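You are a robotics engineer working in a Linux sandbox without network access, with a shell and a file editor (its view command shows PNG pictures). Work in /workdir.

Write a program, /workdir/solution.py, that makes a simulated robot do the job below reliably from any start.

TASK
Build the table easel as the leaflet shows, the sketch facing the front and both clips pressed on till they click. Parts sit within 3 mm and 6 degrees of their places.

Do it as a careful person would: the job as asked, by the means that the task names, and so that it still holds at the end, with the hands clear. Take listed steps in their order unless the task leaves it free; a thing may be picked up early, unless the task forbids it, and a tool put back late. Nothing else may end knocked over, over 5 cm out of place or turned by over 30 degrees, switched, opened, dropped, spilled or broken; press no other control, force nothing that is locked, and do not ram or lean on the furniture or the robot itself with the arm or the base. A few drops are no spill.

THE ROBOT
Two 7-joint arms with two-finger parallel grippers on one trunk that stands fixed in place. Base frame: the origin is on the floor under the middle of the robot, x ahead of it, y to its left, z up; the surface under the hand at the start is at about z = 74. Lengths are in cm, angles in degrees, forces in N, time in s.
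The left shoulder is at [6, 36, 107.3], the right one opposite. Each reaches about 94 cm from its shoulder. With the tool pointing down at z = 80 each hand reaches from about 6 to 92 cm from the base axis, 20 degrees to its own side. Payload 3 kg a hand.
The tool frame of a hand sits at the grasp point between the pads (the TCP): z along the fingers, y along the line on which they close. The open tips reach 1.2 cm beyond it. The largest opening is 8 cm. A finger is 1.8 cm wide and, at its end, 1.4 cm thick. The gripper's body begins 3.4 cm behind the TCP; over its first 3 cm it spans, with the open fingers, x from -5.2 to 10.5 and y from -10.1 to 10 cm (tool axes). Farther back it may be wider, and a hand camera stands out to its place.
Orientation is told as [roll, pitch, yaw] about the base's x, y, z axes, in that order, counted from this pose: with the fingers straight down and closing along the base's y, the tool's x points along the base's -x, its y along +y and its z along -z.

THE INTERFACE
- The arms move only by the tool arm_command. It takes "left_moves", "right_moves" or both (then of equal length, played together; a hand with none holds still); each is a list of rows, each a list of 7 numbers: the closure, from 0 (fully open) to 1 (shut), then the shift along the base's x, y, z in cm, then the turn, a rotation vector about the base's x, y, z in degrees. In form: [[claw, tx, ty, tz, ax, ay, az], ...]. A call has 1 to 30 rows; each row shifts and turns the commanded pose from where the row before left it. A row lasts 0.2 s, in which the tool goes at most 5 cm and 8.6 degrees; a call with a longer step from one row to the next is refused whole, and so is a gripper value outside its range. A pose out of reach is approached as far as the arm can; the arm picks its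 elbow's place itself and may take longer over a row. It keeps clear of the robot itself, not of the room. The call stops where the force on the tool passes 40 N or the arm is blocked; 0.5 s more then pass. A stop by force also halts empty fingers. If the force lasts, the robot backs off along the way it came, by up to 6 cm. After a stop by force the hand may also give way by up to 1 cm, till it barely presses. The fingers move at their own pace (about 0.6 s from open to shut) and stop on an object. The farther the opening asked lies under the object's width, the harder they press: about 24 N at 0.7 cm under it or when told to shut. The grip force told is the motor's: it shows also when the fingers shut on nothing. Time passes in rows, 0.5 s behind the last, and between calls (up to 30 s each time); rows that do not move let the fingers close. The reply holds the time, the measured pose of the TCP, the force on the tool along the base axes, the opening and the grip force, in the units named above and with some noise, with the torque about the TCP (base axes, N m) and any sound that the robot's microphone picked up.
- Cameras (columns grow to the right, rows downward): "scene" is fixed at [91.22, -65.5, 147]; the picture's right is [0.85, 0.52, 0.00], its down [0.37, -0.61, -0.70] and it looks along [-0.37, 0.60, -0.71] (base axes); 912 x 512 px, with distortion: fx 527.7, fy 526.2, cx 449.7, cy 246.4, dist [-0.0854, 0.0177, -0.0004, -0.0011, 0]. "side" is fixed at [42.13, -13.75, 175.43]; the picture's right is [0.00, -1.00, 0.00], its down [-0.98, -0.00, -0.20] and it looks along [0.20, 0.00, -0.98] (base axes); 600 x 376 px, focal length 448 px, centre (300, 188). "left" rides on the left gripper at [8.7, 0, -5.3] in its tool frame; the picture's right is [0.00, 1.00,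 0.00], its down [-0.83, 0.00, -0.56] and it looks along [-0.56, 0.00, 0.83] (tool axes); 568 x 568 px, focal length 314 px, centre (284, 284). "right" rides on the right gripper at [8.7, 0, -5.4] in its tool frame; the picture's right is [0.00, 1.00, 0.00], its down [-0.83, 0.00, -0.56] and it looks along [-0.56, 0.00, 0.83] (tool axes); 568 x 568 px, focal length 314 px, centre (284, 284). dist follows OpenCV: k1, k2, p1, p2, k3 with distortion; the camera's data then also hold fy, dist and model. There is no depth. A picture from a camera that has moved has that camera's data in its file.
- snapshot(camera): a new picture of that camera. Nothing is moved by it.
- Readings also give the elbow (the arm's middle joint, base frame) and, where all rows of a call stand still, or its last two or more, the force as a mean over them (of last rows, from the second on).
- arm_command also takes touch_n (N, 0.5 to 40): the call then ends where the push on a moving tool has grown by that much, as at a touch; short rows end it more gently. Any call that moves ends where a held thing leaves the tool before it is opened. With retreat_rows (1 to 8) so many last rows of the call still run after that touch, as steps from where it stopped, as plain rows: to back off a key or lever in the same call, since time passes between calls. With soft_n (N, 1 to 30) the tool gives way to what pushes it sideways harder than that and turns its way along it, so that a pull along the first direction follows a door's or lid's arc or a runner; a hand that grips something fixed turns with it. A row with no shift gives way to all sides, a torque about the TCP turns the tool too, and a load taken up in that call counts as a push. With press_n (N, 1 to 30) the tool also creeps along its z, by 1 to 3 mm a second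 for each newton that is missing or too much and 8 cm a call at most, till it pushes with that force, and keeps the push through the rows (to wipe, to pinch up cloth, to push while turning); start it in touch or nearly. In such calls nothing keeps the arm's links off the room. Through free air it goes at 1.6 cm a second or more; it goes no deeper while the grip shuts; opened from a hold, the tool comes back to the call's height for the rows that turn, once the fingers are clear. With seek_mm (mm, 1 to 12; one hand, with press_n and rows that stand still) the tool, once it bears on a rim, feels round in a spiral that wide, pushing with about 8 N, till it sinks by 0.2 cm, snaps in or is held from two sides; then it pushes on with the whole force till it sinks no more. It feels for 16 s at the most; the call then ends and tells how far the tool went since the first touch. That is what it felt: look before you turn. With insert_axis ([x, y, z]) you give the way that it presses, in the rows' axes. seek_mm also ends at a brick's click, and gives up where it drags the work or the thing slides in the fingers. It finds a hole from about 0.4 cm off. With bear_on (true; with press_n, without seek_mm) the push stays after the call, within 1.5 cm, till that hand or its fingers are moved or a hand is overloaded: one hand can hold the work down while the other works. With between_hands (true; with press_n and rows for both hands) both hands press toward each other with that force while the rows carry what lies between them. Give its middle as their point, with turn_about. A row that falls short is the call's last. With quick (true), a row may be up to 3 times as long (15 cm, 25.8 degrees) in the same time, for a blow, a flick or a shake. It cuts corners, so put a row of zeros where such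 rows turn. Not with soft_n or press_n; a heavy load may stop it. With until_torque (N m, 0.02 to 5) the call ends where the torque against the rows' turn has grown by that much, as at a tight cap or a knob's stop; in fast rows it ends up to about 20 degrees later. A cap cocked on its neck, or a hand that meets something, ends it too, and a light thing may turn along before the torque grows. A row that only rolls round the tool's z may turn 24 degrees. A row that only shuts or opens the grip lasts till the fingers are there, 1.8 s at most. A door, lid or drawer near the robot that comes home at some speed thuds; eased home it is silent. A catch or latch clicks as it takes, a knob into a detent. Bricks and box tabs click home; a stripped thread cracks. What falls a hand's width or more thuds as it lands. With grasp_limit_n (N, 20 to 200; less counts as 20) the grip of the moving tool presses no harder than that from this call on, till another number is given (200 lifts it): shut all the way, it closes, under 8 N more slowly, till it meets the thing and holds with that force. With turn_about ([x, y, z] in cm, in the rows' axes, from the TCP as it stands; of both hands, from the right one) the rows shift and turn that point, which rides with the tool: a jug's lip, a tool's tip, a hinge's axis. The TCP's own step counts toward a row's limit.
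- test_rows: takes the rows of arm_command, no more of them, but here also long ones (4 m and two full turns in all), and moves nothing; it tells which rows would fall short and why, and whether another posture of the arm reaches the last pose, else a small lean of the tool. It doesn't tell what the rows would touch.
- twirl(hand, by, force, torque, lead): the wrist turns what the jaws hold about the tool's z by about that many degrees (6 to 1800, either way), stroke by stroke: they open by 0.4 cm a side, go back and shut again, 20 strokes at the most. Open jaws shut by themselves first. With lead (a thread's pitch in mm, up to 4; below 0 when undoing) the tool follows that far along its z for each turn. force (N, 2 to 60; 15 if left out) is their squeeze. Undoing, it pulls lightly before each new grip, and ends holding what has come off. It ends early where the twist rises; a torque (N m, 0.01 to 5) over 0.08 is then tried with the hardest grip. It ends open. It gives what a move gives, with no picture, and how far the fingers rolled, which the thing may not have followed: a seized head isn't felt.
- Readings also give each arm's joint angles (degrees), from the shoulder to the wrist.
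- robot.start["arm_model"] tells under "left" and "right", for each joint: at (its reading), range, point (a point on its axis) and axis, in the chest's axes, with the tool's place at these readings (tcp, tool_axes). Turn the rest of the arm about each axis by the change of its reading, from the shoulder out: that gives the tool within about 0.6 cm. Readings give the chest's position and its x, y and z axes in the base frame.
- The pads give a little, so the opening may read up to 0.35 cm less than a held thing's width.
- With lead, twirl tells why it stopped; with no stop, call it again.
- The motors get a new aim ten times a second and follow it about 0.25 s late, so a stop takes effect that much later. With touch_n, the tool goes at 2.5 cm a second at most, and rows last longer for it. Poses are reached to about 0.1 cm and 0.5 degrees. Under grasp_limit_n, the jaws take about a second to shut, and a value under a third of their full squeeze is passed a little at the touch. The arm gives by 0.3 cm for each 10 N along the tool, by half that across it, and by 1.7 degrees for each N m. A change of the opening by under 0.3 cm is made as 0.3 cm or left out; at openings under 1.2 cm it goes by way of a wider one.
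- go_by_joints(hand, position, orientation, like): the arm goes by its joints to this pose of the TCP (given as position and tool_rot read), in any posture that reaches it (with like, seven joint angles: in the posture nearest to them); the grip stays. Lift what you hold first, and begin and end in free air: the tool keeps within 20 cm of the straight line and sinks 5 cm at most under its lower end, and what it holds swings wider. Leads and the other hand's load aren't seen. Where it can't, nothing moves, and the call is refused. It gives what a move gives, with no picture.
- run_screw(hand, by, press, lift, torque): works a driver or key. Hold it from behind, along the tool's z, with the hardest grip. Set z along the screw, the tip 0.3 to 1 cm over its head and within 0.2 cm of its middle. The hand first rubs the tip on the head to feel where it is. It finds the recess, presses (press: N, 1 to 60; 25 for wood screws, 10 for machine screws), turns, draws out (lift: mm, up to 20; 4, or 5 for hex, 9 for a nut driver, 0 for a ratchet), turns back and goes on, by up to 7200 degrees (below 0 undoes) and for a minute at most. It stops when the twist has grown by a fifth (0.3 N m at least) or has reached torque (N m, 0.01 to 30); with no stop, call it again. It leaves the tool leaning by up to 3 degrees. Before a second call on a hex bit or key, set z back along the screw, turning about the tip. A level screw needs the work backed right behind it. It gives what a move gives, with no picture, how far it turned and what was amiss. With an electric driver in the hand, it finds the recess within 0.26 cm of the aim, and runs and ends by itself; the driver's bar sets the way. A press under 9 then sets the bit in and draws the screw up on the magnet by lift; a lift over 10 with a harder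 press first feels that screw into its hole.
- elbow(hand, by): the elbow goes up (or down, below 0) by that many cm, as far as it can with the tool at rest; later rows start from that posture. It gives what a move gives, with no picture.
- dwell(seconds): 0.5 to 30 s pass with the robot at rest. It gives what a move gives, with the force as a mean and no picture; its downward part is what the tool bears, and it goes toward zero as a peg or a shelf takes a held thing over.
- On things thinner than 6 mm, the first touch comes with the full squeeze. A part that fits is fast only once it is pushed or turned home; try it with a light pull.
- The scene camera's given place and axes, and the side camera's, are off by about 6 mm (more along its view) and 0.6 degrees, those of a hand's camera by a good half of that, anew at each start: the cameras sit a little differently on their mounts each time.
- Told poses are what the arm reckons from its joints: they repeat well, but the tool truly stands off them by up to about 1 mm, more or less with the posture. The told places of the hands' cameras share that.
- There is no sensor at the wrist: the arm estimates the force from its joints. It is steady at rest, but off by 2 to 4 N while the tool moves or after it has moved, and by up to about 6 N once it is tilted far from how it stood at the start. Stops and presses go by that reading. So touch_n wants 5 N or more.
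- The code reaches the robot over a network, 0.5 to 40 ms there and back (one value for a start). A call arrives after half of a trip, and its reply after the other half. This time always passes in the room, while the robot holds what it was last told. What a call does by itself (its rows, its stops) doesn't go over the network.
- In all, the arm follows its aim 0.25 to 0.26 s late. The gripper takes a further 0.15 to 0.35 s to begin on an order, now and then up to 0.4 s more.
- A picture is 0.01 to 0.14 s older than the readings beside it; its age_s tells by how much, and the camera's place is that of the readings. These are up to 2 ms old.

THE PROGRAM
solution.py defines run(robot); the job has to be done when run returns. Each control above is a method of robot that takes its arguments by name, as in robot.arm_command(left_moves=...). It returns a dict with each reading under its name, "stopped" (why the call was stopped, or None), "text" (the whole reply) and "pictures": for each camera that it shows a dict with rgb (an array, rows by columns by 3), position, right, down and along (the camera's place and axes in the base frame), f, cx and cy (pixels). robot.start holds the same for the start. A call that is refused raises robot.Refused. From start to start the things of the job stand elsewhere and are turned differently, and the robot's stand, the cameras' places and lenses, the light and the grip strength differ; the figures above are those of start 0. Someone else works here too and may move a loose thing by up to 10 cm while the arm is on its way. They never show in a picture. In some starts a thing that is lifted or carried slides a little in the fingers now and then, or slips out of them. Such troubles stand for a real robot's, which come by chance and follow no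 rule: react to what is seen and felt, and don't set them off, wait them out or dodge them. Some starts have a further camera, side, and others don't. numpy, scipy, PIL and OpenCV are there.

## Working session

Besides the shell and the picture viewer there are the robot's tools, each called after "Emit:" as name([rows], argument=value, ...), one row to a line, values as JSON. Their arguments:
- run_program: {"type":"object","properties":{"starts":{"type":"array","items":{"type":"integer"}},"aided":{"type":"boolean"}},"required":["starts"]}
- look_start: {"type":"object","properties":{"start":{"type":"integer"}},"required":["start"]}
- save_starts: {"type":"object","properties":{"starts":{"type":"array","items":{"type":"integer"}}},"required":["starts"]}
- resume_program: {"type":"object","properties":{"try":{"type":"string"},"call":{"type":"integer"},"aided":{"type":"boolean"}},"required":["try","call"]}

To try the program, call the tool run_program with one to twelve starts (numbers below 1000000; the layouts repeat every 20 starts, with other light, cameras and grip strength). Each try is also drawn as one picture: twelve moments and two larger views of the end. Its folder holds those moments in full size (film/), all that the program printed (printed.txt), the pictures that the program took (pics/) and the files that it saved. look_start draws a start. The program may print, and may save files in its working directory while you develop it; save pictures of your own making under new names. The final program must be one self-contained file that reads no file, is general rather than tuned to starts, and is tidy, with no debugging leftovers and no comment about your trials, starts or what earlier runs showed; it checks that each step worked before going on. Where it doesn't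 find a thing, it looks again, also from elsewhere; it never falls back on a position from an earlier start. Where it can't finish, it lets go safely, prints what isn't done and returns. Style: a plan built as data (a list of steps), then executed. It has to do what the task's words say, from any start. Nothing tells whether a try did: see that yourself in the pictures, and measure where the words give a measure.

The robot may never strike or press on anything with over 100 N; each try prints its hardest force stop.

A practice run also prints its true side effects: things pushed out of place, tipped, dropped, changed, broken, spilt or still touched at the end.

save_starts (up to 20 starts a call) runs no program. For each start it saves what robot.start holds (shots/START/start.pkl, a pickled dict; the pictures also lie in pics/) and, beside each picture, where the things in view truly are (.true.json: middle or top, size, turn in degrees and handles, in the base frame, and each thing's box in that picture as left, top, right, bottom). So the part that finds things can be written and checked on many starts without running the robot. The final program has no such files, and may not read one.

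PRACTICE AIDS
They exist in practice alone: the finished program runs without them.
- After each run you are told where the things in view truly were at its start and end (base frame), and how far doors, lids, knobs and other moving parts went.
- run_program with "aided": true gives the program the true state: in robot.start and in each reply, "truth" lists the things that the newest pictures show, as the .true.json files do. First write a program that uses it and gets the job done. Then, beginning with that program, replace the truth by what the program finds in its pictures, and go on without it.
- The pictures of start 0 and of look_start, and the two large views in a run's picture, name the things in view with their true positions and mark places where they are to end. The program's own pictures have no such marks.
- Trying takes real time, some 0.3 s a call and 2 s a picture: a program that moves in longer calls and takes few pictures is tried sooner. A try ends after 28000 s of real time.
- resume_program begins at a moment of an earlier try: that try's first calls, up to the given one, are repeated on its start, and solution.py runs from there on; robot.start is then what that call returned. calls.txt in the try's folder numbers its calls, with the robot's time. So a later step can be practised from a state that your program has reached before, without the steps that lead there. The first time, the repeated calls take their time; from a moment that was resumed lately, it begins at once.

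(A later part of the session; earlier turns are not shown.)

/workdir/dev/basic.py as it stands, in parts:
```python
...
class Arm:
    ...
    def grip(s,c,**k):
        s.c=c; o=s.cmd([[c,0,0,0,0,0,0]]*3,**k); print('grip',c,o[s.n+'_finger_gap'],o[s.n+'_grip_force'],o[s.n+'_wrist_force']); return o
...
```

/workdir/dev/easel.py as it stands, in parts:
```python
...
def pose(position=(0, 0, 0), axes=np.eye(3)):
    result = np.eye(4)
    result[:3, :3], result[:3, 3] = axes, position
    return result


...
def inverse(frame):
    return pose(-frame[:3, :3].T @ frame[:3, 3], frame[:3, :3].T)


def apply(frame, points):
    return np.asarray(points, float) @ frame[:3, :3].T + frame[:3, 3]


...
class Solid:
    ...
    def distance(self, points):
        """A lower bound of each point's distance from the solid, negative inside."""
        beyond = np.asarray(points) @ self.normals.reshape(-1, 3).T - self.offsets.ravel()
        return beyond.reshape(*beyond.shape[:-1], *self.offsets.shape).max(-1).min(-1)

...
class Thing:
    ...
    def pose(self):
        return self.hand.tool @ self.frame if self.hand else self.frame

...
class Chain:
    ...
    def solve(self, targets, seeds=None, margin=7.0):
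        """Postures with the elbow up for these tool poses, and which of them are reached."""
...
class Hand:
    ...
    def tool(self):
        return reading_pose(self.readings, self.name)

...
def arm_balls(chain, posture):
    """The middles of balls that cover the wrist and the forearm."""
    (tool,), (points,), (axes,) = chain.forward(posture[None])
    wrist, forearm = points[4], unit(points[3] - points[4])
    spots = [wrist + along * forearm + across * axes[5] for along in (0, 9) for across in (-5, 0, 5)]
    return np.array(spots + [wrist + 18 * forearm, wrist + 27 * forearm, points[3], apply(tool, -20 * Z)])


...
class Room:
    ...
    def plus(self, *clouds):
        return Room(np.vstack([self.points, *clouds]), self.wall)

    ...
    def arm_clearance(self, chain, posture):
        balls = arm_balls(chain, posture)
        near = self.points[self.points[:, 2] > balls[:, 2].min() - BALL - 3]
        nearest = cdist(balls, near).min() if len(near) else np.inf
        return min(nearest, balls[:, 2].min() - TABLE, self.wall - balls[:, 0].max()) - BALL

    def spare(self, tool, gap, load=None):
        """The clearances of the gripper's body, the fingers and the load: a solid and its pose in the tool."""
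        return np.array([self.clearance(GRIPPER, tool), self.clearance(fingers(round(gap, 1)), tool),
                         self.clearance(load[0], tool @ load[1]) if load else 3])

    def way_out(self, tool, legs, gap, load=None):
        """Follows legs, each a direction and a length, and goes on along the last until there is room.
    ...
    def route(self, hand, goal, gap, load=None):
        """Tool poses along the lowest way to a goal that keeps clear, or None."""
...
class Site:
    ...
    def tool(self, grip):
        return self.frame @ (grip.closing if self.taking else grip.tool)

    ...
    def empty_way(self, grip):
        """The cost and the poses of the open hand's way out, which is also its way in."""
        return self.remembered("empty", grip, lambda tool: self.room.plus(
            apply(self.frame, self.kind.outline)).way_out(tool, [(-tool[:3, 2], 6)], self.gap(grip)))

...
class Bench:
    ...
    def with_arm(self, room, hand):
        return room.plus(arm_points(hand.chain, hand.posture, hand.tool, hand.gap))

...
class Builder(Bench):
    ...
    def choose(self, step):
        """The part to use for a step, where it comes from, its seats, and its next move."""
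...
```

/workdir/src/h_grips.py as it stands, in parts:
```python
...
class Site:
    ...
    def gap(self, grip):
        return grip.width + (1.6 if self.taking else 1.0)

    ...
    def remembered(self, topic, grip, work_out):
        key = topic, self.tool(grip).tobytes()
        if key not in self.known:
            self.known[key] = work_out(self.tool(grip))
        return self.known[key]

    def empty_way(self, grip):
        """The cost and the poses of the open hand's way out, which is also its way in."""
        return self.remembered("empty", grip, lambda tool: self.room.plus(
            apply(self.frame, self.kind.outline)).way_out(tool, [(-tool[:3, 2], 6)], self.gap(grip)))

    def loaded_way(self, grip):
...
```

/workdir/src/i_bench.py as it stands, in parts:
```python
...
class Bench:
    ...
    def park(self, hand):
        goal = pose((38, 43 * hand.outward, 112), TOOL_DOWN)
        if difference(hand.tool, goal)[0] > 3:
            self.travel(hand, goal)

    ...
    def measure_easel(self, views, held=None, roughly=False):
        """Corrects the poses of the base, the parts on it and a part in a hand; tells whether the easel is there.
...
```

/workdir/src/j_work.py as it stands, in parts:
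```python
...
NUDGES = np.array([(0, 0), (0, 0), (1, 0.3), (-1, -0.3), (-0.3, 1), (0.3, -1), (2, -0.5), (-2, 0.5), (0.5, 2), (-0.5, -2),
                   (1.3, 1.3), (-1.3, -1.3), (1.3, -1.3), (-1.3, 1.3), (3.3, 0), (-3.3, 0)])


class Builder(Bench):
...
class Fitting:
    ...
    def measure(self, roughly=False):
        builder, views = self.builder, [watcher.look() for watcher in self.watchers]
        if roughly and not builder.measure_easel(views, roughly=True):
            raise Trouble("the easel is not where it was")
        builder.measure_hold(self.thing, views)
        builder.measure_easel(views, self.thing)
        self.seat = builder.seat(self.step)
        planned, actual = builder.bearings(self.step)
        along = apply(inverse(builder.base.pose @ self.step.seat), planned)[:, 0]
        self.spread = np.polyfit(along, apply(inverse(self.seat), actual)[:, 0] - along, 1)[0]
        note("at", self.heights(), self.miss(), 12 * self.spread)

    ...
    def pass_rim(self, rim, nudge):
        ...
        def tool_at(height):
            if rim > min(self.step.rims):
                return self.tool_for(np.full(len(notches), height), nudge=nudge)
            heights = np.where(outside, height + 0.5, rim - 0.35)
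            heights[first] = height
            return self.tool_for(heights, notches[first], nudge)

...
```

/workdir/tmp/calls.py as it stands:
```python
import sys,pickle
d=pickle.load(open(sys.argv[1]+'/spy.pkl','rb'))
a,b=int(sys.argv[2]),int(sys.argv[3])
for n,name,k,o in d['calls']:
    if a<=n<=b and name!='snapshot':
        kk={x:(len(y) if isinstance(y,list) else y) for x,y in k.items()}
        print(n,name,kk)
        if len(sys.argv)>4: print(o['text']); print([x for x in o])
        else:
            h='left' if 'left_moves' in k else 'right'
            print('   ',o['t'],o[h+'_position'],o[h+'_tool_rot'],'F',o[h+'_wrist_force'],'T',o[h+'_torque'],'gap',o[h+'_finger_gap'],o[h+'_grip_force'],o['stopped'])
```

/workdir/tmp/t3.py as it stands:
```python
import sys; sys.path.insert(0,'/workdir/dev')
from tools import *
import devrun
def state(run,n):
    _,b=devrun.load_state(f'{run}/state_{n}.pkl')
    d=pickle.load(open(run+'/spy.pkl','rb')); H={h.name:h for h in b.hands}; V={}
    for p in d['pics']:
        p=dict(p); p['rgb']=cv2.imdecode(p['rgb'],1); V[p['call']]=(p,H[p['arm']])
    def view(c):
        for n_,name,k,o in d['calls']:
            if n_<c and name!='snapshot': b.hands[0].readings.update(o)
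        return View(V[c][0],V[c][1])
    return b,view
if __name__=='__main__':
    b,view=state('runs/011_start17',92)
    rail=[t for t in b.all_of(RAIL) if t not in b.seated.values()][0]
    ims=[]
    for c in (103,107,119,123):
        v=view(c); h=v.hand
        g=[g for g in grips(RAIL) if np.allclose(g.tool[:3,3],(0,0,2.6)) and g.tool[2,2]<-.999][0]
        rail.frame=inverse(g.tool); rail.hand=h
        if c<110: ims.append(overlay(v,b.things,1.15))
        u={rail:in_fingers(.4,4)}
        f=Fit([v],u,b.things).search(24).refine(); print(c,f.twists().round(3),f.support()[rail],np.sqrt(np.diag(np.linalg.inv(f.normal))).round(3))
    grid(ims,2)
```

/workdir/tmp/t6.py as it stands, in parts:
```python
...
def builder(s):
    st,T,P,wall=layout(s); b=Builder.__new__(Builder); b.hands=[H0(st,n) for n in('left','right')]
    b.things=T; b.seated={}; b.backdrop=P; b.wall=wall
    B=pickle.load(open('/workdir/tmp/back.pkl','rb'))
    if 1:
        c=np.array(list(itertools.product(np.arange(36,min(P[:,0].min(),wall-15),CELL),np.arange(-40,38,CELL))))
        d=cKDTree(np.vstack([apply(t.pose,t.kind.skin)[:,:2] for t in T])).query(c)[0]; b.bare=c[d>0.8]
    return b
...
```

View /workdir/tmp/a.png

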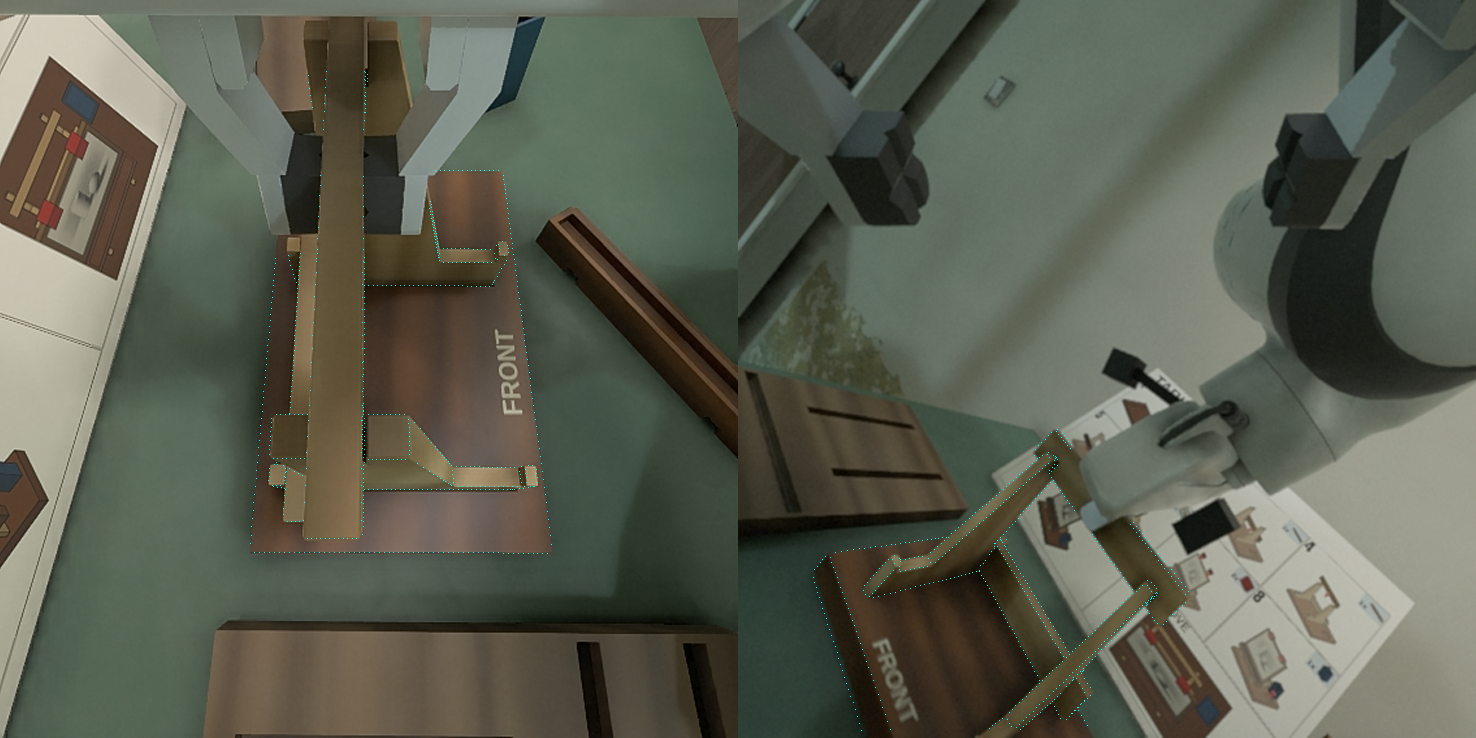

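```bash
cd /workdir && cat > tmp/creep.py <<'EOF'
import sys,pickle,numpy as np
np.set_printoptions(suppress=True,precision=2,linewidth=200)
d=pickle.load(open(sys.argv[1]+'/spy.pkl','rb')); a,b=int(sys.argv[2]),int(sys.argv[3])
last={}
for n,name,k,o in d['calls']:
    if name=='arm_command':
        h='left' if 'left_moves' in k else 'right'
        rows=np.array(k[h+'_moves']); p=np.array(o[h+'_position']); r=np.array(o[h+'_tool_rot'])
        if a<=n<=b:
            cmd=rows[:,1:].sum(0)
            print(n,h[0],len(rows),'cmd',cmd[:3],cmd[3:],'err',p-last[h][0]-cmd[:3],'F',o[h+'_wrist_force'],'T',o[h+'_torque'],(o['stopped'] or '')[:30])
        for h in('left','right'): last[h]=(np.array(o[h+'_position']),)
EOF
python3 tmp/creep.py runs/027_start1 156 235
```

```text
156 l 3 cmd [ 0.08  0.02 -3.12] [-0.19  0.14  0.29] err [-0.01  0.01  0.05] F [-1.0, 0.2, 1.6] T [-0.14, -0.22, 0.01] 
157 l 5 cmd [ 0.01  0.   -1.51] [-0.04  0.06  0.04] err [ 0.05 -0.01 -0.01] F [-1.3, 0.3, 1.2] T [-0.09, -0.36, 0.02] 
160 l 3 cmd [-0.03  0.01 -0.29] [-0.01 -0.15 -0.11] err [0.02 0.   0.04] F [-1.4, -0.4, 0.4] T [-0.02, -0.38, 0.1] 
161 l 3 cmd [-0.02 -0.   -0.24] [-0.01 -0.15 -0.11] err [-0.02 -0.01 -0.01] F [-1.2, -1.0, 1.0] T [0.13, -0.23, -0.12] 
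162 l 3 cmd [ 0.02  0.01 -0.19] [-0.31  0.23 -0.11] err [-0.02 -0.03  0.09] F [-1.6, -1.3, 0.4] T [0.17, -0.24, -0.08] 
163 l 6 cmd [ 0.02  0.03 -0.64] [ 0.39  0.04 -0.16] err [-0.01  0.05 -0.1 ] F [-1.3, 0.4, 0.9] T [0.14, -0.35, -0.02] 
166 l 3 cmd [ 0.01 -0.13 -0.1 ] [ 2.44 -0.32 -0.08] err [-0.04 -0.03  0.02] F [-1.8, -0.8, 0.7] T [0.09, -0.33, 0.02] 
167 l 3 cmd [ 0.04  0.03 -0.22] [0.04 0.05 0.23] err [-0.04 -0.04 -0.01] F [-0.9, 0.4, 1.6] T [-0.12, -0.23, -0.16] 
168 l 3 cmd [ 0.04  0.04 -0.19] [0.04 0.05 0.23] err [0.07 0.   0.04] F [-1.8, -0.5, 0.6] T [-0.01, -0.19, -0.11] 
169 l 5 cmd [-0.07 -0.   -0.59] [ 0.04  0.05 -0.17] err [-0.05 -0.02 -0.07] F [-1.1, -0.8, -0.4] T [0.17, -0.27, 0.18] 
172 l 2 cmd [ 0.   -0.1   0.34] [3.2  0.18 0.06] err [-0.01  0.08  0.02] F [0.2, 0.3, 0.8] T [0.02, -0.06, -0.13] 
173 l 2 cmd [ 0.05 -0.04 -0.06] [-1.12  0.28 -0.11] err [ 0.01 -0.06 -0.04] F [-2.2, -1.6, 0.6] T [0.21, -0.33, -0.06] 
174 l 2 cmd [-0.01  0.09 -0.06] [-1.17 -0.37  0.46] err [0.03 0.08 0.08] F [-1.3, -0.8, 0.0] T [0.24, -0.14, 0.12] 
175 l 3 cmd [-0.03 -0.05 -0.18] [-0.73  0.38 -0.39] err [ 0.01 -0.06 -0.05] F [-0.9, -0.5, 0.4] T [0.15, -0.21, 0.0] 
176 l 3 cmd [-0.01  0.14 -0.22] [-2.95 -0.38 -0.03] err [ 0.02 -0.06  0.34] F [-0.7, -0.4, 5.1] T [0.52, -0.21, -0.01] 
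179 l 5 cmd [ 0.   -0.06  1.32] [ 1.92 -0.09 -0.2 ] err [-0.    0.07 -0.36] F [-2.6, -1.4, 0.2] T [0.11, -0.29, -0.13] 
180 l 2 cmd [-0.01 -0.02 -0.09] [ 0.55 -0.08 -0.04] err [0.01 0.03 0.07] F [-1.5, -1.6, -0.5] T [0.24, -0.31, -0.11] 
181 l 3 cmd [-0.01 -0.03 -0.27] [-0.15  0.11 -0.08] err [ 0.02  0.03 -0.1 ] F [-1.5, 0.1, 0.3] T [0.04, -0.44, -0.05] 
182 l 2 cmd [-0.02 -0.03 -0.1 ] [-0.05  0.11  0.02] err [-0.09 -0.03  0.  ] F [-2.2, -1.0, 1.1] T [0.15, -0.46, 0.01] 
183 l 5 cmd [ 0.09  0.03 -0.55] [-0.05  0.11  0.02] err [0.01 0.02 0.03] F [-0.3, -1.0, 1.3] T [0.22, -0.28, 0.07] 
186 l 2 cmd [-0.04 -0.1   0.3 ] [ 3.19 -0.16  0.37] err [ 0.01 -0.05  0.07] F [-1.3, -0.4, -0.2] T [0.11, -0.15, -0.13] 
187 l 3 cmd [-0.02  0.06 -0.2 ] [-0.85  0.09  0.2 ] err [-0.   -0.03 -0.11] F [-1.6, -0.8, 0.1] T [0.07, -0.12, 0.01] 
188 l 2 cmd [0.   0.06 0.02] [-1.11 -0.2  -0.3 ] err [0.06 0.1  0.1 ] F [-1.3, -2.2, 0.2] T [0.2, -0.32, -0.15] 
189 l 3 cmd [-0.06 -0.07 -0.2 ] [-0.96 -0.09  0.23] err [-0.01 -0.05 -0.07] F [-2.6, -0.3, 1.3] T [-0.01, -0.35, -0.1] 
190 l 3 cmd [ 0.02  0.13 -0.21] [-2.59 -0.19  0.2 ] err [-0.04 -0.01  0.35] F [0.7, -0.5, 5.3] T [0.56, -0.08, -0.04] 
193 l 5 cmd [ 0.02 -0.16  1.33] [ 2.02  0.25 -0.28] err [-0.01  0.12 -0.31] F [-1.8, -0.2, 0.4] T [0.13, -0.17, -0.23] 
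194 l 3 cmd [ 0.04 -0.11 -0.15] [ 0.15  0.32 -0.44] err [-0.   -0.07  0.  ] F [-1.6, 0.5, 1.4] T [-0.03, -0.05, -0.11] 
195 l 3 cmd [ 0.    0.07 -0.2 ] [ 0.45 -0.16  0.02] err [-0.02  0.01 -0.05] F [-1.9, -1.6, 1.0] T [0.18, -0.33, -0.05] 
196 l 3 cmd [ 0.02 -0.01 -0.15] [-0.25  0.03 -0.02] err [-0.01  0.01  0.03] F [-2.3, -2.7, 1.5] T [0.22, -0.31, 0.04] 
197 l 5 cmd [ 0.01 -0.01 -0.58] [-0.25  0.03  0.08] err [-0.03 -0.1   0.31] F [-1.9, -1.2, 1.5] T [0.2, -0.16, -0.07] stopped in row 5 (left hand): 
200 l 3 cmd [-0.    0.21  0.84] [0.78 0.16 0.14] err [ 0.05  0.03 -0.03] F [-1.2, -0.1, -0.1] T [0.06, -0.33, -0.13] 
201 l 3 cmd [-0.05 -0.03 -0.17] [-0.42  0.06  0.01] err [-0.02 -0.02 -0.05] F [-1.9, 0.2, 0.4] T [0.07, -0.37, 0.01] 
202 l 3 cmd [ 0.02  0.03 -0.15] [ 0.38 -0.03  0.08] err [-0.02 -0.01  0.02] F [-2.8, -0.9, 0.9] T [-0.06, -0.4, 0.02] 
203 l 3 cmd [ 0.02  0.01 -0.22] [-0.02  0.06 -0.29] err [-0.01 -0.01 -0.01] F [-2.2, -0.3, 0.3] T [0.1, -0.38, -0.15] 
204 l 5 cmd [ 0.01  0.01 -0.54] [-0.02  0.06  0.21] err [-0.03  0.    0.05] F [-1.2, 0.2, 0.8] T [0.0, -0.34, 0.14] 
207 l 2 cmd [ 0.03 -0.18  0.31] [ 2.98 -0.06 -0.04] err [ 0.05  0.02 -0.06] F [-1.9, -1.3, 0.8] T [0.28, -0.24, -0.16] 
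208 l 2 cmd [-0.03  0.01 -0.08] [-1.18 -0.11  0.08] err [-0.01 -0.04  0.07] F [-1.4, -1.0, 0.2] T [0.2, -0.24, -0.22] 
209 l 3 cmd [ 0.01  0.06 -0.17] [-0.94 -0.11 -0.42] err [-0.03 -0.07 -0.  ] F [-1.1, -0.9, 0.3] T [0.11, -0.08, 0.01] 
210 l 2 cmd [ 0.03  0.1  -0.1 ] [-0.99 -0.1   0.08] err [ 0.04  0.07 -0.04] F [-1.2, -1.0, 0.0] T [0.21, -0.26, 0.05] 
211 l 3 cmd [-0.04  0.01 -0.23] [-2.22  0.09  0.14] err [ 0.06 -0.06  0.3 ] F [-1.9, -0.1, 4.4] T [0.52, -0.11, 0.06] 
214 l 5 cmd [ 0.09 -0.03  1.31] [2.09 0.17 0.13] err [-0.05  0.01 -0.33] F [-1.7, 0.7, -0.4] T [0.0, -0.22, -0.1] 
215 l 2 cmd [ 0.01  0.04 -0.1 ] [ 0.05 -0.07 -0.05] err [-0.05  0.   -0.  ] F [-0.8, -0.2, 0.1] T [0.1, -0.05, -0.02] 
216 l 3 cmd [ 0.05 -0.   -0.2 ] [ 0.05 -0.07 -0.05] err [0.01 0.04 0.05] F [-1.0, -0.5, 0.8] T [0.05, -0.1, 0.05] 
217 l 3 cmd [-0.01 -0.04 -0.25] [ 0.05 -0.07 -0.05] err [-0.01  0.04  0.03] F [-1.5, -0.8, 1.1] T [0.06, -0.13, 0.09] 
218 l 5 cmd [ 0.01 -0.04 -0.58] [-0.15  0.41 -0.11] err [ 0.11 -0.11  0.32] F [-0.3, -1.2, 6.3] T [-0.15, -0.3, 0.06] 
221 l 4 cmd [-0.21 -0.11  1.09] [0.46 0.43 0.11] err [-0.06  0.11 -0.38] F [-1.4, -1.1, 0.7] T [0.1, -0.26, -0.23] 
222 l 2 cmd [-0.02 -0.02 -0.06] [-0.3  -0.25  0.39] err [0.01 0.01 0.05] F [-1.6, -1.4, -0.8] T [0.22, -0.23, -0.17] 
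223 l 3 cmd [-0.01 -0.01 -0.25] [ 0.1   0.04 -0.13] err [-0.03 -0.02 -0.  ] F [0.0, -1.7, -0.5] T [0.36, 0.06, -0.1] 
224 l 3 cmd [ 0.03  0.02 -0.2 ] [ 0.1   0.04 -0.13] err [ 0.    0.   -0.02] F [-1.5, -1.4, 0.3] T [0.23, -0.26, 0.01] 
225 l 5 cmd [-0.   -0.   -0.53] [ 0.1   0.04 -0.13] err [ 0.07 -0.09  0.35] F [-2.7, -0.2, 6.0] T [-0.16, -0.25, -0.12] 
228 l 4 cmd [-0.    0.03  1.06] [-0.03 -0.23 -0.5 ] err [-0.11  0.06 -0.32] F [-0.5, -1.0, 0.0] T [0.11, -0.4, -0.17] 
229 l 3 cmd [ 0.05  0.01 -0.14] [-0.5  -0.08 -0.21] err [ 0.07 -0.02  0.01] F [-1.6, -0.8, -0.6] T [0.08, -0.34, -0.13] 
230 l 3 cmd [-0.06  0.02 -0.21] [-0.09  0.2   0.28] err [-0.05  0.02 -0.  ] F [-0.6, -1.2, 0.5] T [0.08, -0.26, -0.16] 
231 l 3 cmd [ 0.05 -0.02 -0.2 ] [ 0.2  -0.28  0.14] err [-0.03 -0.03 -0.07] F [-2.1, -0.8, 0.3] T [0.2, -0.26, -0.12] 
232 l 5 cmd [ 0.03  0.03 -0.48] [ 0.    0.2  -0.32] err [ 0.05 -0.01  0.32] F [-1.9, -0.8, 4.2] T [-0.03, -0.24, -0.11] 
235 l 4 cmd [0.08 0.33 1.06] [ 0.17 -0.03 -0.09] err [-0.01 -0.01 -0.21] F [-2.3, 0.3, 0.5] T [-0.07, -0.38, -0.06] 
```

```bash
cd /workdir && for f in runs/*/calls.txt; do d=$(dirname $f); n=$(grep -c . $f); s=$(grep -h -i -E 'left the tool|slipped' $d/log.txt 2>/dev/null | grep -v PRINT | head -3 | cut -c1-60 | tr '\n' ';'); echo "$d $n $s"; done; head -5 runs/027_start5/calls.txt; python3 tmp/calls.py runs/027_start5 160 166
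```

```text
runs/002_start1 14 
runs/003_start1 49 
runs/005_start1 43 
runs/006_start1 75 
runs/007_start0 20 
runs/007_start1 20 
runs/007_start3 20 
runs/007_start4 20 
runs/007_start5 20 
runs/007_start7 20 
runs/007_start8 20 
runs/008_start10 20 
runs/008_start11 20 
runs/008_start12 20 
runs/008_start2 20 
runs/008_start6 20 
runs/008_start9 20 
runs/009_start17 53 
runs/010_start17 66 
runs/011_start17 158 
runs/012_start17 159 
runs/013_start17 160 
runs/014_start17 129 easel.Trouble: the left hand did not arrive (stopped in row ;
runs/015_start17 82 
runs/016_start17 82 
runs/017_start17 343 
runs/018_start17 432 
runs/019_start1 192 
runs/019_start17 80 easel.Trouble: the left hand did not arrive (stopped in row ;
runs/019_start2 105     raise Trouble("the part slipped out");easel.Trouble: the part slipped out;
runs/020_start1 185 
runs/021_start0 359 
runs/021_start13 272 
runs/021_start17 63 easel.Trouble: stopped in row 4 (left hand): the held thing ;
runs/021_start2 359 
runs/021_start5 733 
runs/021_start8 427 
runs/022_start13 415 
runs/023_start13 331 
runs/024_start13 93 
runs/025_start13 160 
runs/026_start2 412 
runs/027_start1 595 
runs/027_start13 407 
runs/027_start17 430 
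runs/027_start2 358 
runs/027_start4 480 
runs/027_start5 332 164 225s TROUBLE stopped in row 4 (right hand): the held thi;
1 0.1 s snapshot
2 0.1 s snapshot
3 0.8 s arm_command
4 2.0 s arm_command
5 3.3 s arm_command
160 arm_command {'right_moves': 2}
    220.1 [28.68, 28.94, 75.88] [0.3, 0.0, 82.1] F [0.5, -0.5, 0.8] T [0.02, 0.13, -0.12] gap 2.51 0.1 None
161 arm_command {'right_moves': 1}
    221.2 [28.68, 28.94, 75.87] [0.3, 0.0, 82.1] F [0.4, -0.5, 0.9] T [0.01, 0.13, -0.12] gap 0.85 44.4 None
162 arm_command {'right_moves': 4}
    222.6 [28.71, 28.9, 77.77] [0.3, -0.1, 82.1] F [-0.1, -1.0, 0.3] T [0.1, -0.04, -0.13] gap 0.85 43.5 None
163 arm_command {'right_moves': 1}
    223.3 [28.64, 28.89, 79.22] [0.3, 0.0, 82.1] F [0.9, 0.3, -0.6] T [0.01, 0.01, -0.08] gap 0.85 44.1 None
164 arm_command {'right_moves': 11}
    224.7 [34.43, 24.32, 87.01] [-1.3, 1.0, 85.1] F [0.2, 0.5, -0.1] T [0.05, 0.09, -0.17] gap 0.0 33.3 stopped in row 4 (right hand): the held thing left the tool; the commanded pose is now the measured one
165 arm_command {'left_moves': 2}
    225.7 [38.01, 42.94, 111.99] [0.2, 0.0, 0.1] F [-0.7, -1.2, -0.8] T [0.25, -0.04, 0.04] gap 1.92 0.1 None
166 arm_command {'right_moves': 2}
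    226.6 [34.48, 24.31, 86.98] [-1.3, 1.1, 85.0] F [0.4, 0.2, 0.6] T [0.07, 0.08, -0.19] gap 0.0 33.2 None
```

```bash
cd /workdir && for r in 014_start17 019_start17 019_start2 021_start17; do echo "== $r"; grep -E '====|gripped|way' runs/$r/log.txt | tail -3 | cut -c1-150; n=$(wc -l < runs/$r/calls.txt); python3 tmp/calls.py runs/$r $((n-6)) $n | cut -c1-230; done; grep -h refit runs/0[12]*/log.txt | python3 -c "
import sys,re
for l in sys.stdin:
    m=re.findall(r'\[([^\]]*)\]',l)
    try:
        a=[abs(float(x)) for x in m[-2].split()]; b=[abs(float(x)) for x in m[-1].split()]
        if max(a)>0.3 or max(b)>3: print(l.strip())
    except Exception: pass
"
```

```text
== 014_start17
119 150s ==== ledge
119 150s way ledge left [-8.8 0 1.8] 2.9 22.47 21.83
126 159s gripped 2.89 23.1 [0.4 -0.1 0.4]
123 arm_command {'left_moves': 9, 'touch_n': 8}
    157.5 [42.51, -9.97, 75.67] [-0.2, 22.6, -83.7] F [0.4, -0.1, 0.3] T [0.04, -0.12, 0.09] gap 4.46 0.0 None
125 arm_command {'left_moves': 2}
    158.5 [42.52, -9.98, 75.68] [-0.2, 22.6, -83.7] F [0.4, 0.0, 0.2] T [0.05, -0.13, 0.08] gap 4.46 0.1 None
126 arm_command {'left_moves': 1}
    159.4 [42.52, -9.97, 75.67] [-0.2, 22.6, -83.7] F [0.4, -0.1, 0.4] T [0.01, -0.13, 0.09] gap 2.89 23.1 None
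127 arm_command {'left_moves': 4}
    160.7 [42.54, -9.97, 77.56] [-0.2, 22.5, -83.7] F [0.4, 2.3, -2.5] T [-0.26, 0.02, -0.04] gap 2.89 23.2 None
128 arm_command {'left_moves': 1}
    161.4 [42.53, -9.99, 79.12] [-0.2, 22.5, -83.7] F [0.6, 0.9, -1.3] T [-0.09, -0.05, -0.08] gap 2.94 0.1 None
129 arm_command {'left_moves': 29}
    162.1 [42.51, -9.97, 79.77] [-0.2, 22.6, -83.7] F [1.2, 1.2, -0.3] T [-0.19, 0.07, 0.04] gap 0.0 12.4 stopped in row 1 (left hand): the held thing left the tool; the commanded pose is now the measured one
== 019_start17
70 102s ==== low rail
70 102s way low rail left [0.6 0 1.8] 0.9 0.45 0.33
77 114s gripped 0.87 22.6 [-0.2 1.1 0.7]
74 arm_command {'left_moves': 8, 'touch_n': 8}
    112.3 [45.86, 23.12, 75.81] [-0.4, 0.0, -99.1] F [-0.4, 1.1, 1.9] T [-0.15, -0.08, 0.14] gap 2.48 0.1 None
76 arm_command {'left_moves': 2}
    113.3 [45.85, 23.13, 75.82] [0.3, -0.1, -99.1] F [-0.2, 1.1, 1.0] T [-0.2, -0.05, 0.15] gap 2.48 0.1 None
77 arm_command {'left_moves': 1}
    114.4 [45.86, 23.14, 75.74] [0.3, -0.1, -99.1] F [-0.2, 1.1, 0.7] T [-0.16, -0.1, 0.13] gap 0.87 22.6 None
78 arm_command {'left_moves': 4}
    115.7 [45.85, 23.14, 77.63] [0.3, -0.1, -99.1] F [0.8, 1.0, -2.1] T [-0.21, 0.05, -0.06] gap 0.87 22.6 None
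79 arm_command {'left_moves': 1}
    116.4 [45.88, 23.11, 79.16] [-0.4, 0.0, -99.1] F [0.5, 1.2, -1.4] T [-0.35, 0.06, -0.1] gap 0.16 0.1 None
80 arm_command {'left_moves': 13}
    117.0 [45.99, 23.1, 79.61] [-0.3, 0.0, -99.2] F [0.1, 0.9, -0.4] T [-0.22, 0.01, 0.06] gap 0.0 18.1 stopped in row 1 (left hand): the held thing left the tool; the commanded pose is now the measured one
== 019_start2
92 141s ==== top rail
92 141s way top rail left [0 0 2.6] 0.9 7.48 7.41
99 151s gripped 0.84 30.2 [0.5 -0.2 0.6]
99 arm_command {'left_moves': 1}
    150.9 [54.09, 2.97, 76.5] [-0.4, -8.0, -94.1] F [0.5, -0.2, 0.6] T [0.08, 0.12, -0.1] gap 0.84 30.2 None
100 arm_command {'left_moves': 4}
    152.3 [54.08, 2.93, 78.35] [-0.4, -8.0, -94.0] F [0.8, 1.1, -0.6] T [-0.01, -0.06, -0.31] gap 0.0 23.8 stopped in row 4 (left hand): the held thing left the tool; the commanded pose is now the measured one
101 arm_command {'left_moves': 1}
    153.0 [54.12, 3.04, 79.86] [0.3, -7.3, -94.1] F [0.6, 1.5, -0.7] T [-0.12, 0.04, -0.24] gap 0.0 23.8 None
102 arm_command {'left_moves': 10}
    155.6 [72.2, 6.98, 98.26] [-0.2, -7.3, -92.0] F [-1.6, 0.0, 0.6] T [-0.07, -0.22, -0.04] gap 0.0 24.3 None
104 arm_command {'left_moves': 3}
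    156.7 [70.21, 7.07, 94.28] [-0.1, -7.3, -92.0] F [0.4, 0.9, 0.3] T [-0.13, -0.16, -0.05] gap 0.0 23.9 None
== 021_start17
46 77s way right side left [0 0.7 12.3] 0.9 0.29 [63.3 -3.32 74.83] None
53 84s gripped 0.88 23.3 [-0.5 1.1 1.4]
    hand.move(*reversed(site.loaded_way(grip)[1]), pace=1.5, settle=1)
58 arm_command {'left_moves': 3}
    91.8 [64.03, -3.25, 90.53] [1.0, 0.0, -176.7] F [1.3, -1.2, 4.2] T [-0.15, 0.1, 0.01] gap 0.87 22.5 None
60 arm_command {'left_moves': 4}
    93.6 [64.24, -3.37, 90.25] [0.3, 0.9, -176.8] F [0.4, 0.8, 1.2] T [-0.12, 0.04, -0.03] gap 0.87 23.2 stopped in row 4 (left hand): the force on the tool passed its limit at 40 N (the readings are from after the stop); the comm
61 arm_command {'left_moves': 2}
    94.5 [64.19, -3.45, 90.25] [0.3, 0.9, -176.8] F [0.1, 0.8, 0.3] T [-0.15, 0.07, -0.03] gap 0.87 22.8 None
62 arm_command {'right_moves': 2}
    95.4 [38.01, -43.03, 111.94] [0.0, 0.2, 0.1] F [0.7, 1.0, 0.2] T [-0.19, -0.11, 0.02] gap 8.0 0.0 None
63 arm_command {'left_moves': 30}
    96.9 [64.25, -2.28, 102.07] [-0.1, 1.0, -173.3] F [0.9, 0.6, -0.4] T [-0.06, 0.04, -0.01] gap 0.0 17.8 stopped in row 4 (left hand): the held thing left the tool; the commanded pose is now the measured one
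70 86s refit side 0.42 0.48 127 [0.09 0.38 0.12] [-0.94 0.45 0.24]
92 118s refit rail 0.95 0.99 138 [0.03 -0.05 -0.32] [0.64 -1.79 0.19]
110 142s refit rail 0.31 0.9 124 [-0.03 0 -0.01] [-0.16 6.55 -0.01]
119 150s refit rail 0.6 0.72 138 [0.41 -0.04 0.02] [-0.83 -0.23 -1.21]
185 252s refit ledge 0.89 0.95 196 [0.11 0.11 -0.29] [3.18 -0.24 -0.03]
116 176s refit rail 0.58 0.96 120 [-0.02 0 -0.01] [0.13 -3.68 -0.12]
181 269s refit rail 0.57 0.95 128 [0.02 0 0] [0.02 5.4 0.04]
220 337s refit rail 0.58 0.97 130 [0.02 -0.01 0] [-0.07 5.68 0.11]
259 400s refit rail 0.63 0.89 117 [0.02 -0.02 -0.01] [-0.05 4.25 0.12]
88 136s refit rail 0.71 0.93 102 [0.01 0.01 0] [0.19 3.31 -0.06]
154 233s refit rail 0.41 0.72 130 [0.01 0 0] [-0.04 -3.8 0.21]
181 271s refit ledge 0.38 0.85 256 [0.02 -0.03 0] [0.06 3.99 -0.28]
305 446s refit clip 0.87 0.87 55 [-0.32 -0.02 0.07] [-0.97 0.85 -1.4]
326 483s refit clip 0.64 0.67 85 [0 0.01 0] [0.14 3.15 -0.05]
336 493s refit clip 0.68 0.72 69 [0.34 0.06 0.16] [0.5 -0.81 -0.38]
295 367s refit rail 0.55 0.91 82 [0 -0.01 0] [0.02 -3.6 -0.06]
312 393s refit rail 0.63 0.99 160 [-0.09 0.01 0.63] [0.02 -0.54 0]
694 1001s refit clip 0.46 0.97 176 [-0.1 -0.07 0.63] [-0.14 -0.34 -0.31]
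162 224s refit ledge 0.56 0.65 214 [0 -0.01 -0.01] [-0.48 3.84 0.01]
201 288s refit ledge 0.72 0.92 148 [0.05 -0.1 0.35] [0.24 -3.51 -0.56]
309 451s refit board 0.39 0.94 297 [0.12 -0.5 -0.13] [-1.67 0.31 1.28]
159 208s refit rail 0.46 (0.88 219) [0.04 -0.01 -0.02] [0 6.83 -0.01]
255 284s refit rail 0.53 (0.91 174) [-0.08 0 0.05] [-0.06 -5.48 -0.26]
291 315s refit rail 0.69 (0.9 168) [-0.05 0 0.03] [-0.06 -4.05 -0.11]
110 171s refit rail 0.5 (0.9 206) [0.05 0 -0.02] [-0.02 7.03 -0.03]
156 249s refit rail 0.55 (0.94 198) [-0.04 0 0.03] [-0.32 -4.53 0.09]
159 254s refit rail 0.69 (0.92 217) [0.03 0 -0.01] [0.15 3.98 -0.05]
276 405s refit clip 0.62 (0.91 76) [-0.01 0 -0.21] [-0.01 9.33 -0.02]
264 346s refit board 0.67 (0.82 160) [-0.13 -0.02 0.1] [-0.08 23.53 0]
356 437s refit clip 0.46 (0.91 77) [0.17 0.01 0.39] [-0.35 -0.02 -0.06]
397 494s refit clip 0.53 (0.96 74) [0.22 0.02 0.74] [0.25 -2.73 0.09]
```

```bash
cd /workdir && cat > tmp/t14.py <<'EOF'
import sys; sys.path.insert(0,'/workdir/tmp')
from t3 import *
b,view=state('runs/027_start13',188); view(190)
step=PLAN[4]
thing,source,seats,move=b.choose(step)
hand=move.hand; grip=move.grip
goal=source.empty_way(grip)[1][-1]
print(goal.round(2)); print(hand.tool.round(2), hand.partner.tool[:3,3], hand.partner.posture)
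room=b.room(); room2=b.with_arm(room,hand.partner)
last=hand.chain.solve([goal]); print(last)
for r in (room,room2): print(r.spare(goal,4.5), r.arm_clearance(hand.chain,last[0][0]), r.route(hand,goal,4.5) is not None)
print(arm_balls(hand.chain,last[0][0]).round(0)); print(arm_balls(hand.partner.chain,hand.partner.posture).round(0))
print(hand.chain.low,hand.chain.high)
EOF
python3 tmp/t14.py
```

```text
Traceback (most recent call last):
  File "/workdir/tmp/t14.py", line 3, in <module>
    b,view=state('runs/027_start13',188); view(190)
                                          ~~~~^^^^^
  File "/workdir/tmp/t3.py", line 12, in view
    return View(V[c][0],V[c][1])
                ~^^^
KeyError: 190
```

```bash
cd /workdir && sed -i "s/b,view=state('runs\/027_start13',188); view(190)/b,view=state('runs\/027_start13',188)/" tmp/t14.py && python3 - <<'EOF'
s=open('/workdir/tmp/t3.py').read()
s=s.replace("""    def view(c):
        for n_,name,k,o in d['calls']:
            if n_<c and name!='snapshot': b.hands[0].readings.update(o)
""","""    def view(c):
        for n_,name,k,o in d['calls']:
            if n_<c and name!='snapshot': b.hands[0].readings.update(o)
        if c not in V: return None
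""")
s=s[:s.index("if __name__")]
open('/workdir/tmp/t3.py','w').write(s)
EOF
sed -i "s/^step=PLAN\[4\]/view(191); step=PLAN[4]/" tmp/t14.py; python3 tmp/t14.py
```

```text
[[  0.09   1.     0.03  35.64]
 [  0.92  -0.09   0.38 -28.52]
 [  0.38  -0.    -0.92  81.34]
 [  0.     0.     0.     1.  ]]
[[  0.2    0.98   0.01  49.43]
 [  0.98  -0.2   -0.   -10.6 ]
 [  0.     0.01  -1.    95.4 ]
 [  0.     0.     0.     1.  ]] [ 37.99 -43.01 111.97] [ -2.4 -43.   -8.2 149.8  -5.9  72.7  -6.8]
(array([[ 69.01056278,  63.31997669,  -1.74735689,  54.43642178,  -8.45465696,  82.57568586, -24.70878896]]), array([ True]))
[3. 3. 3.] 19.321928137122143 True
[3. 3. 3.] 4.7269167871860365 False
[[ 27. -30. 103.]
 [ 32. -29. 104.]
 [ 37. -27. 104.]
 [ 24. -22. 105.]
 [ 29. -21. 106.]
 [ 33. -19. 107.]
 [ 25. -13. 108.]
 [ 22.  -5. 111.]
 [ 18.   6. 114.]
 [ 35. -36. 100.]]
[[ 29. -47. 133.]
 [ 29. -42. 133.]
 [ 30. -37. 133.]
 [ 20. -46. 133.]
 [ 20. -41. 133.]
 [ 21. -36. 133.]
 [ 11. -39. 134.]
 [  3. -38. 135.]
 [-10. -37. 136.]
 [ 38. -43. 132.]]
[-164.  -99. -164.    6. -164.  -33. -209.] [164.  99. 164. 174. 164. 179. 119.]
```

```bash
cd /workdir && ls shots | tr '\n' ' '; python3 - <<'EOF'
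import cv2,glob,numpy as np
ims=[]
for s in range(20):
    f=glob.glob(f'/workdir/shots/{s}/pics/*scene.png')
    im=cv2.resize(cv2.imread(f[0]),None,fx=.36,fy=.36,interpolation=cv2.INTER_AREA); cv2.putText(im,str(s),(4,16),0,.6,(0,255,255),2); ims.append(im)
cv2.imwrite('/workdir/tmp/a.png',np.vstack([np.hstack(ims[i:i+4]) for i in range(0,20,4)]))
EOF
```

```text
0 1 10 11 12 13 14 15 16 17 18 19 2 3 4 5 6 7 8 9 
```

View /workdir/tmp/a.png

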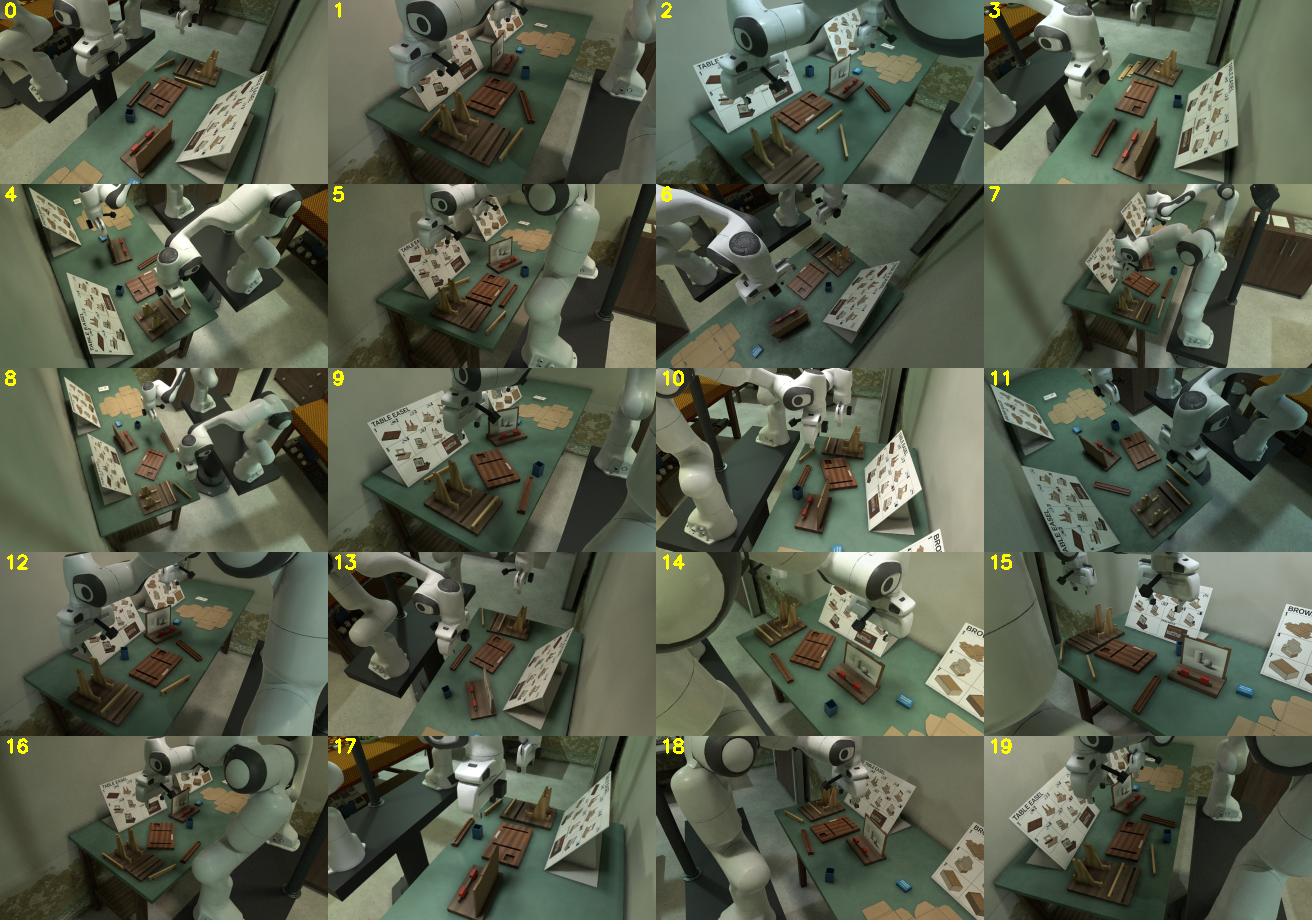

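```bash
cd /workdir && python3 - <<'EOF'
import re
def sub(f,a,b):
    s=open(f).read(); assert s.count(a)==1,(f,a,s.count(a)); open(f,'w').write(s.replace(a,b))
sub('src/j_work.py','''        if roughly and not builder.measure_easel(views, roughly=True):
            raise''','''        if not builder.measure_easel(views, roughly=roughly):
            raise''')
sub('src/j_work.py','''            heights = np.where(outside, height + 0.5, rim - 0.35)
''','''            heights = np.where(outside, height + TILT, np.clip(height - TILT, 0, rim - 0.3))
''')
sub('src/j_work.py','''(3.3, 0), (-3.3, 0)])
''','''(3.3, 0), (-3.3, 0)])
TILT = 0.7
''')
sub('src/i_bench.py','pose((38, 43 * hand.outward, 112), TOOL_DOWN)','pose((36, 56 * hand.outward, 113), TOOL_DOWN)')
sub('src/h_grips.py','''        return self.remembered("empty", grip, lambda tool: self.room.plus(
            apply(self.frame, self.kind.outline)).way_out(tool, [(-tool[:3, 2], 6)], self.gap(grip)))
''','''        def work_out(tool):
            part = apply(self.frame, self.kind.outline)
            if not self.taking:
                part = part[GRIPPER.distance(apply(inverse(tool), part)) > ROOMY]
            return self.room.plus(part).way_out(tool, [(-tool[:3, 2], 6)], self.gap(grip))
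        return self.remembered("empty", grip, work_out)
''')
EOF
dev/stub.sh; cat > tmp/t14.py <<'EOF'
import sys,time; sys.path.insert(0,'/workdir/tmp')
from t3 import *
b,view=state('runs/027_start2',275)
step=PLAN[5]
t=[t for t in b.things if t.hand][0]
print(t.grip.tool.round(2), inverse(t.frame).round(2), GRIPPER.distance(apply(t.frame,BOARD.outline)).min())
t0=time.time()
thing,source,seats,move=b.choose(step); print(move.site in seats, move.onward, time.time()-t0)
EOF
python3 tmp/t14.py
```

```text
[[ 0.97 -0.   -0.26  2.5 ]
 [ 0.   -1.    0.    0.  ]
 [-0.26 -0.   -0.97 13.3 ]
 [ 0.    0.    0.    1.  ]] [[ 0.78 -0.   -0.62  2.77]
 [-0.   -1.    0.   -0.02]
 [-0.62 -0.   -0.78 13.24]
 [ 0.    0.    0.    1.  ]] -0.27245658004444384
True None 0.027775287628173828
```

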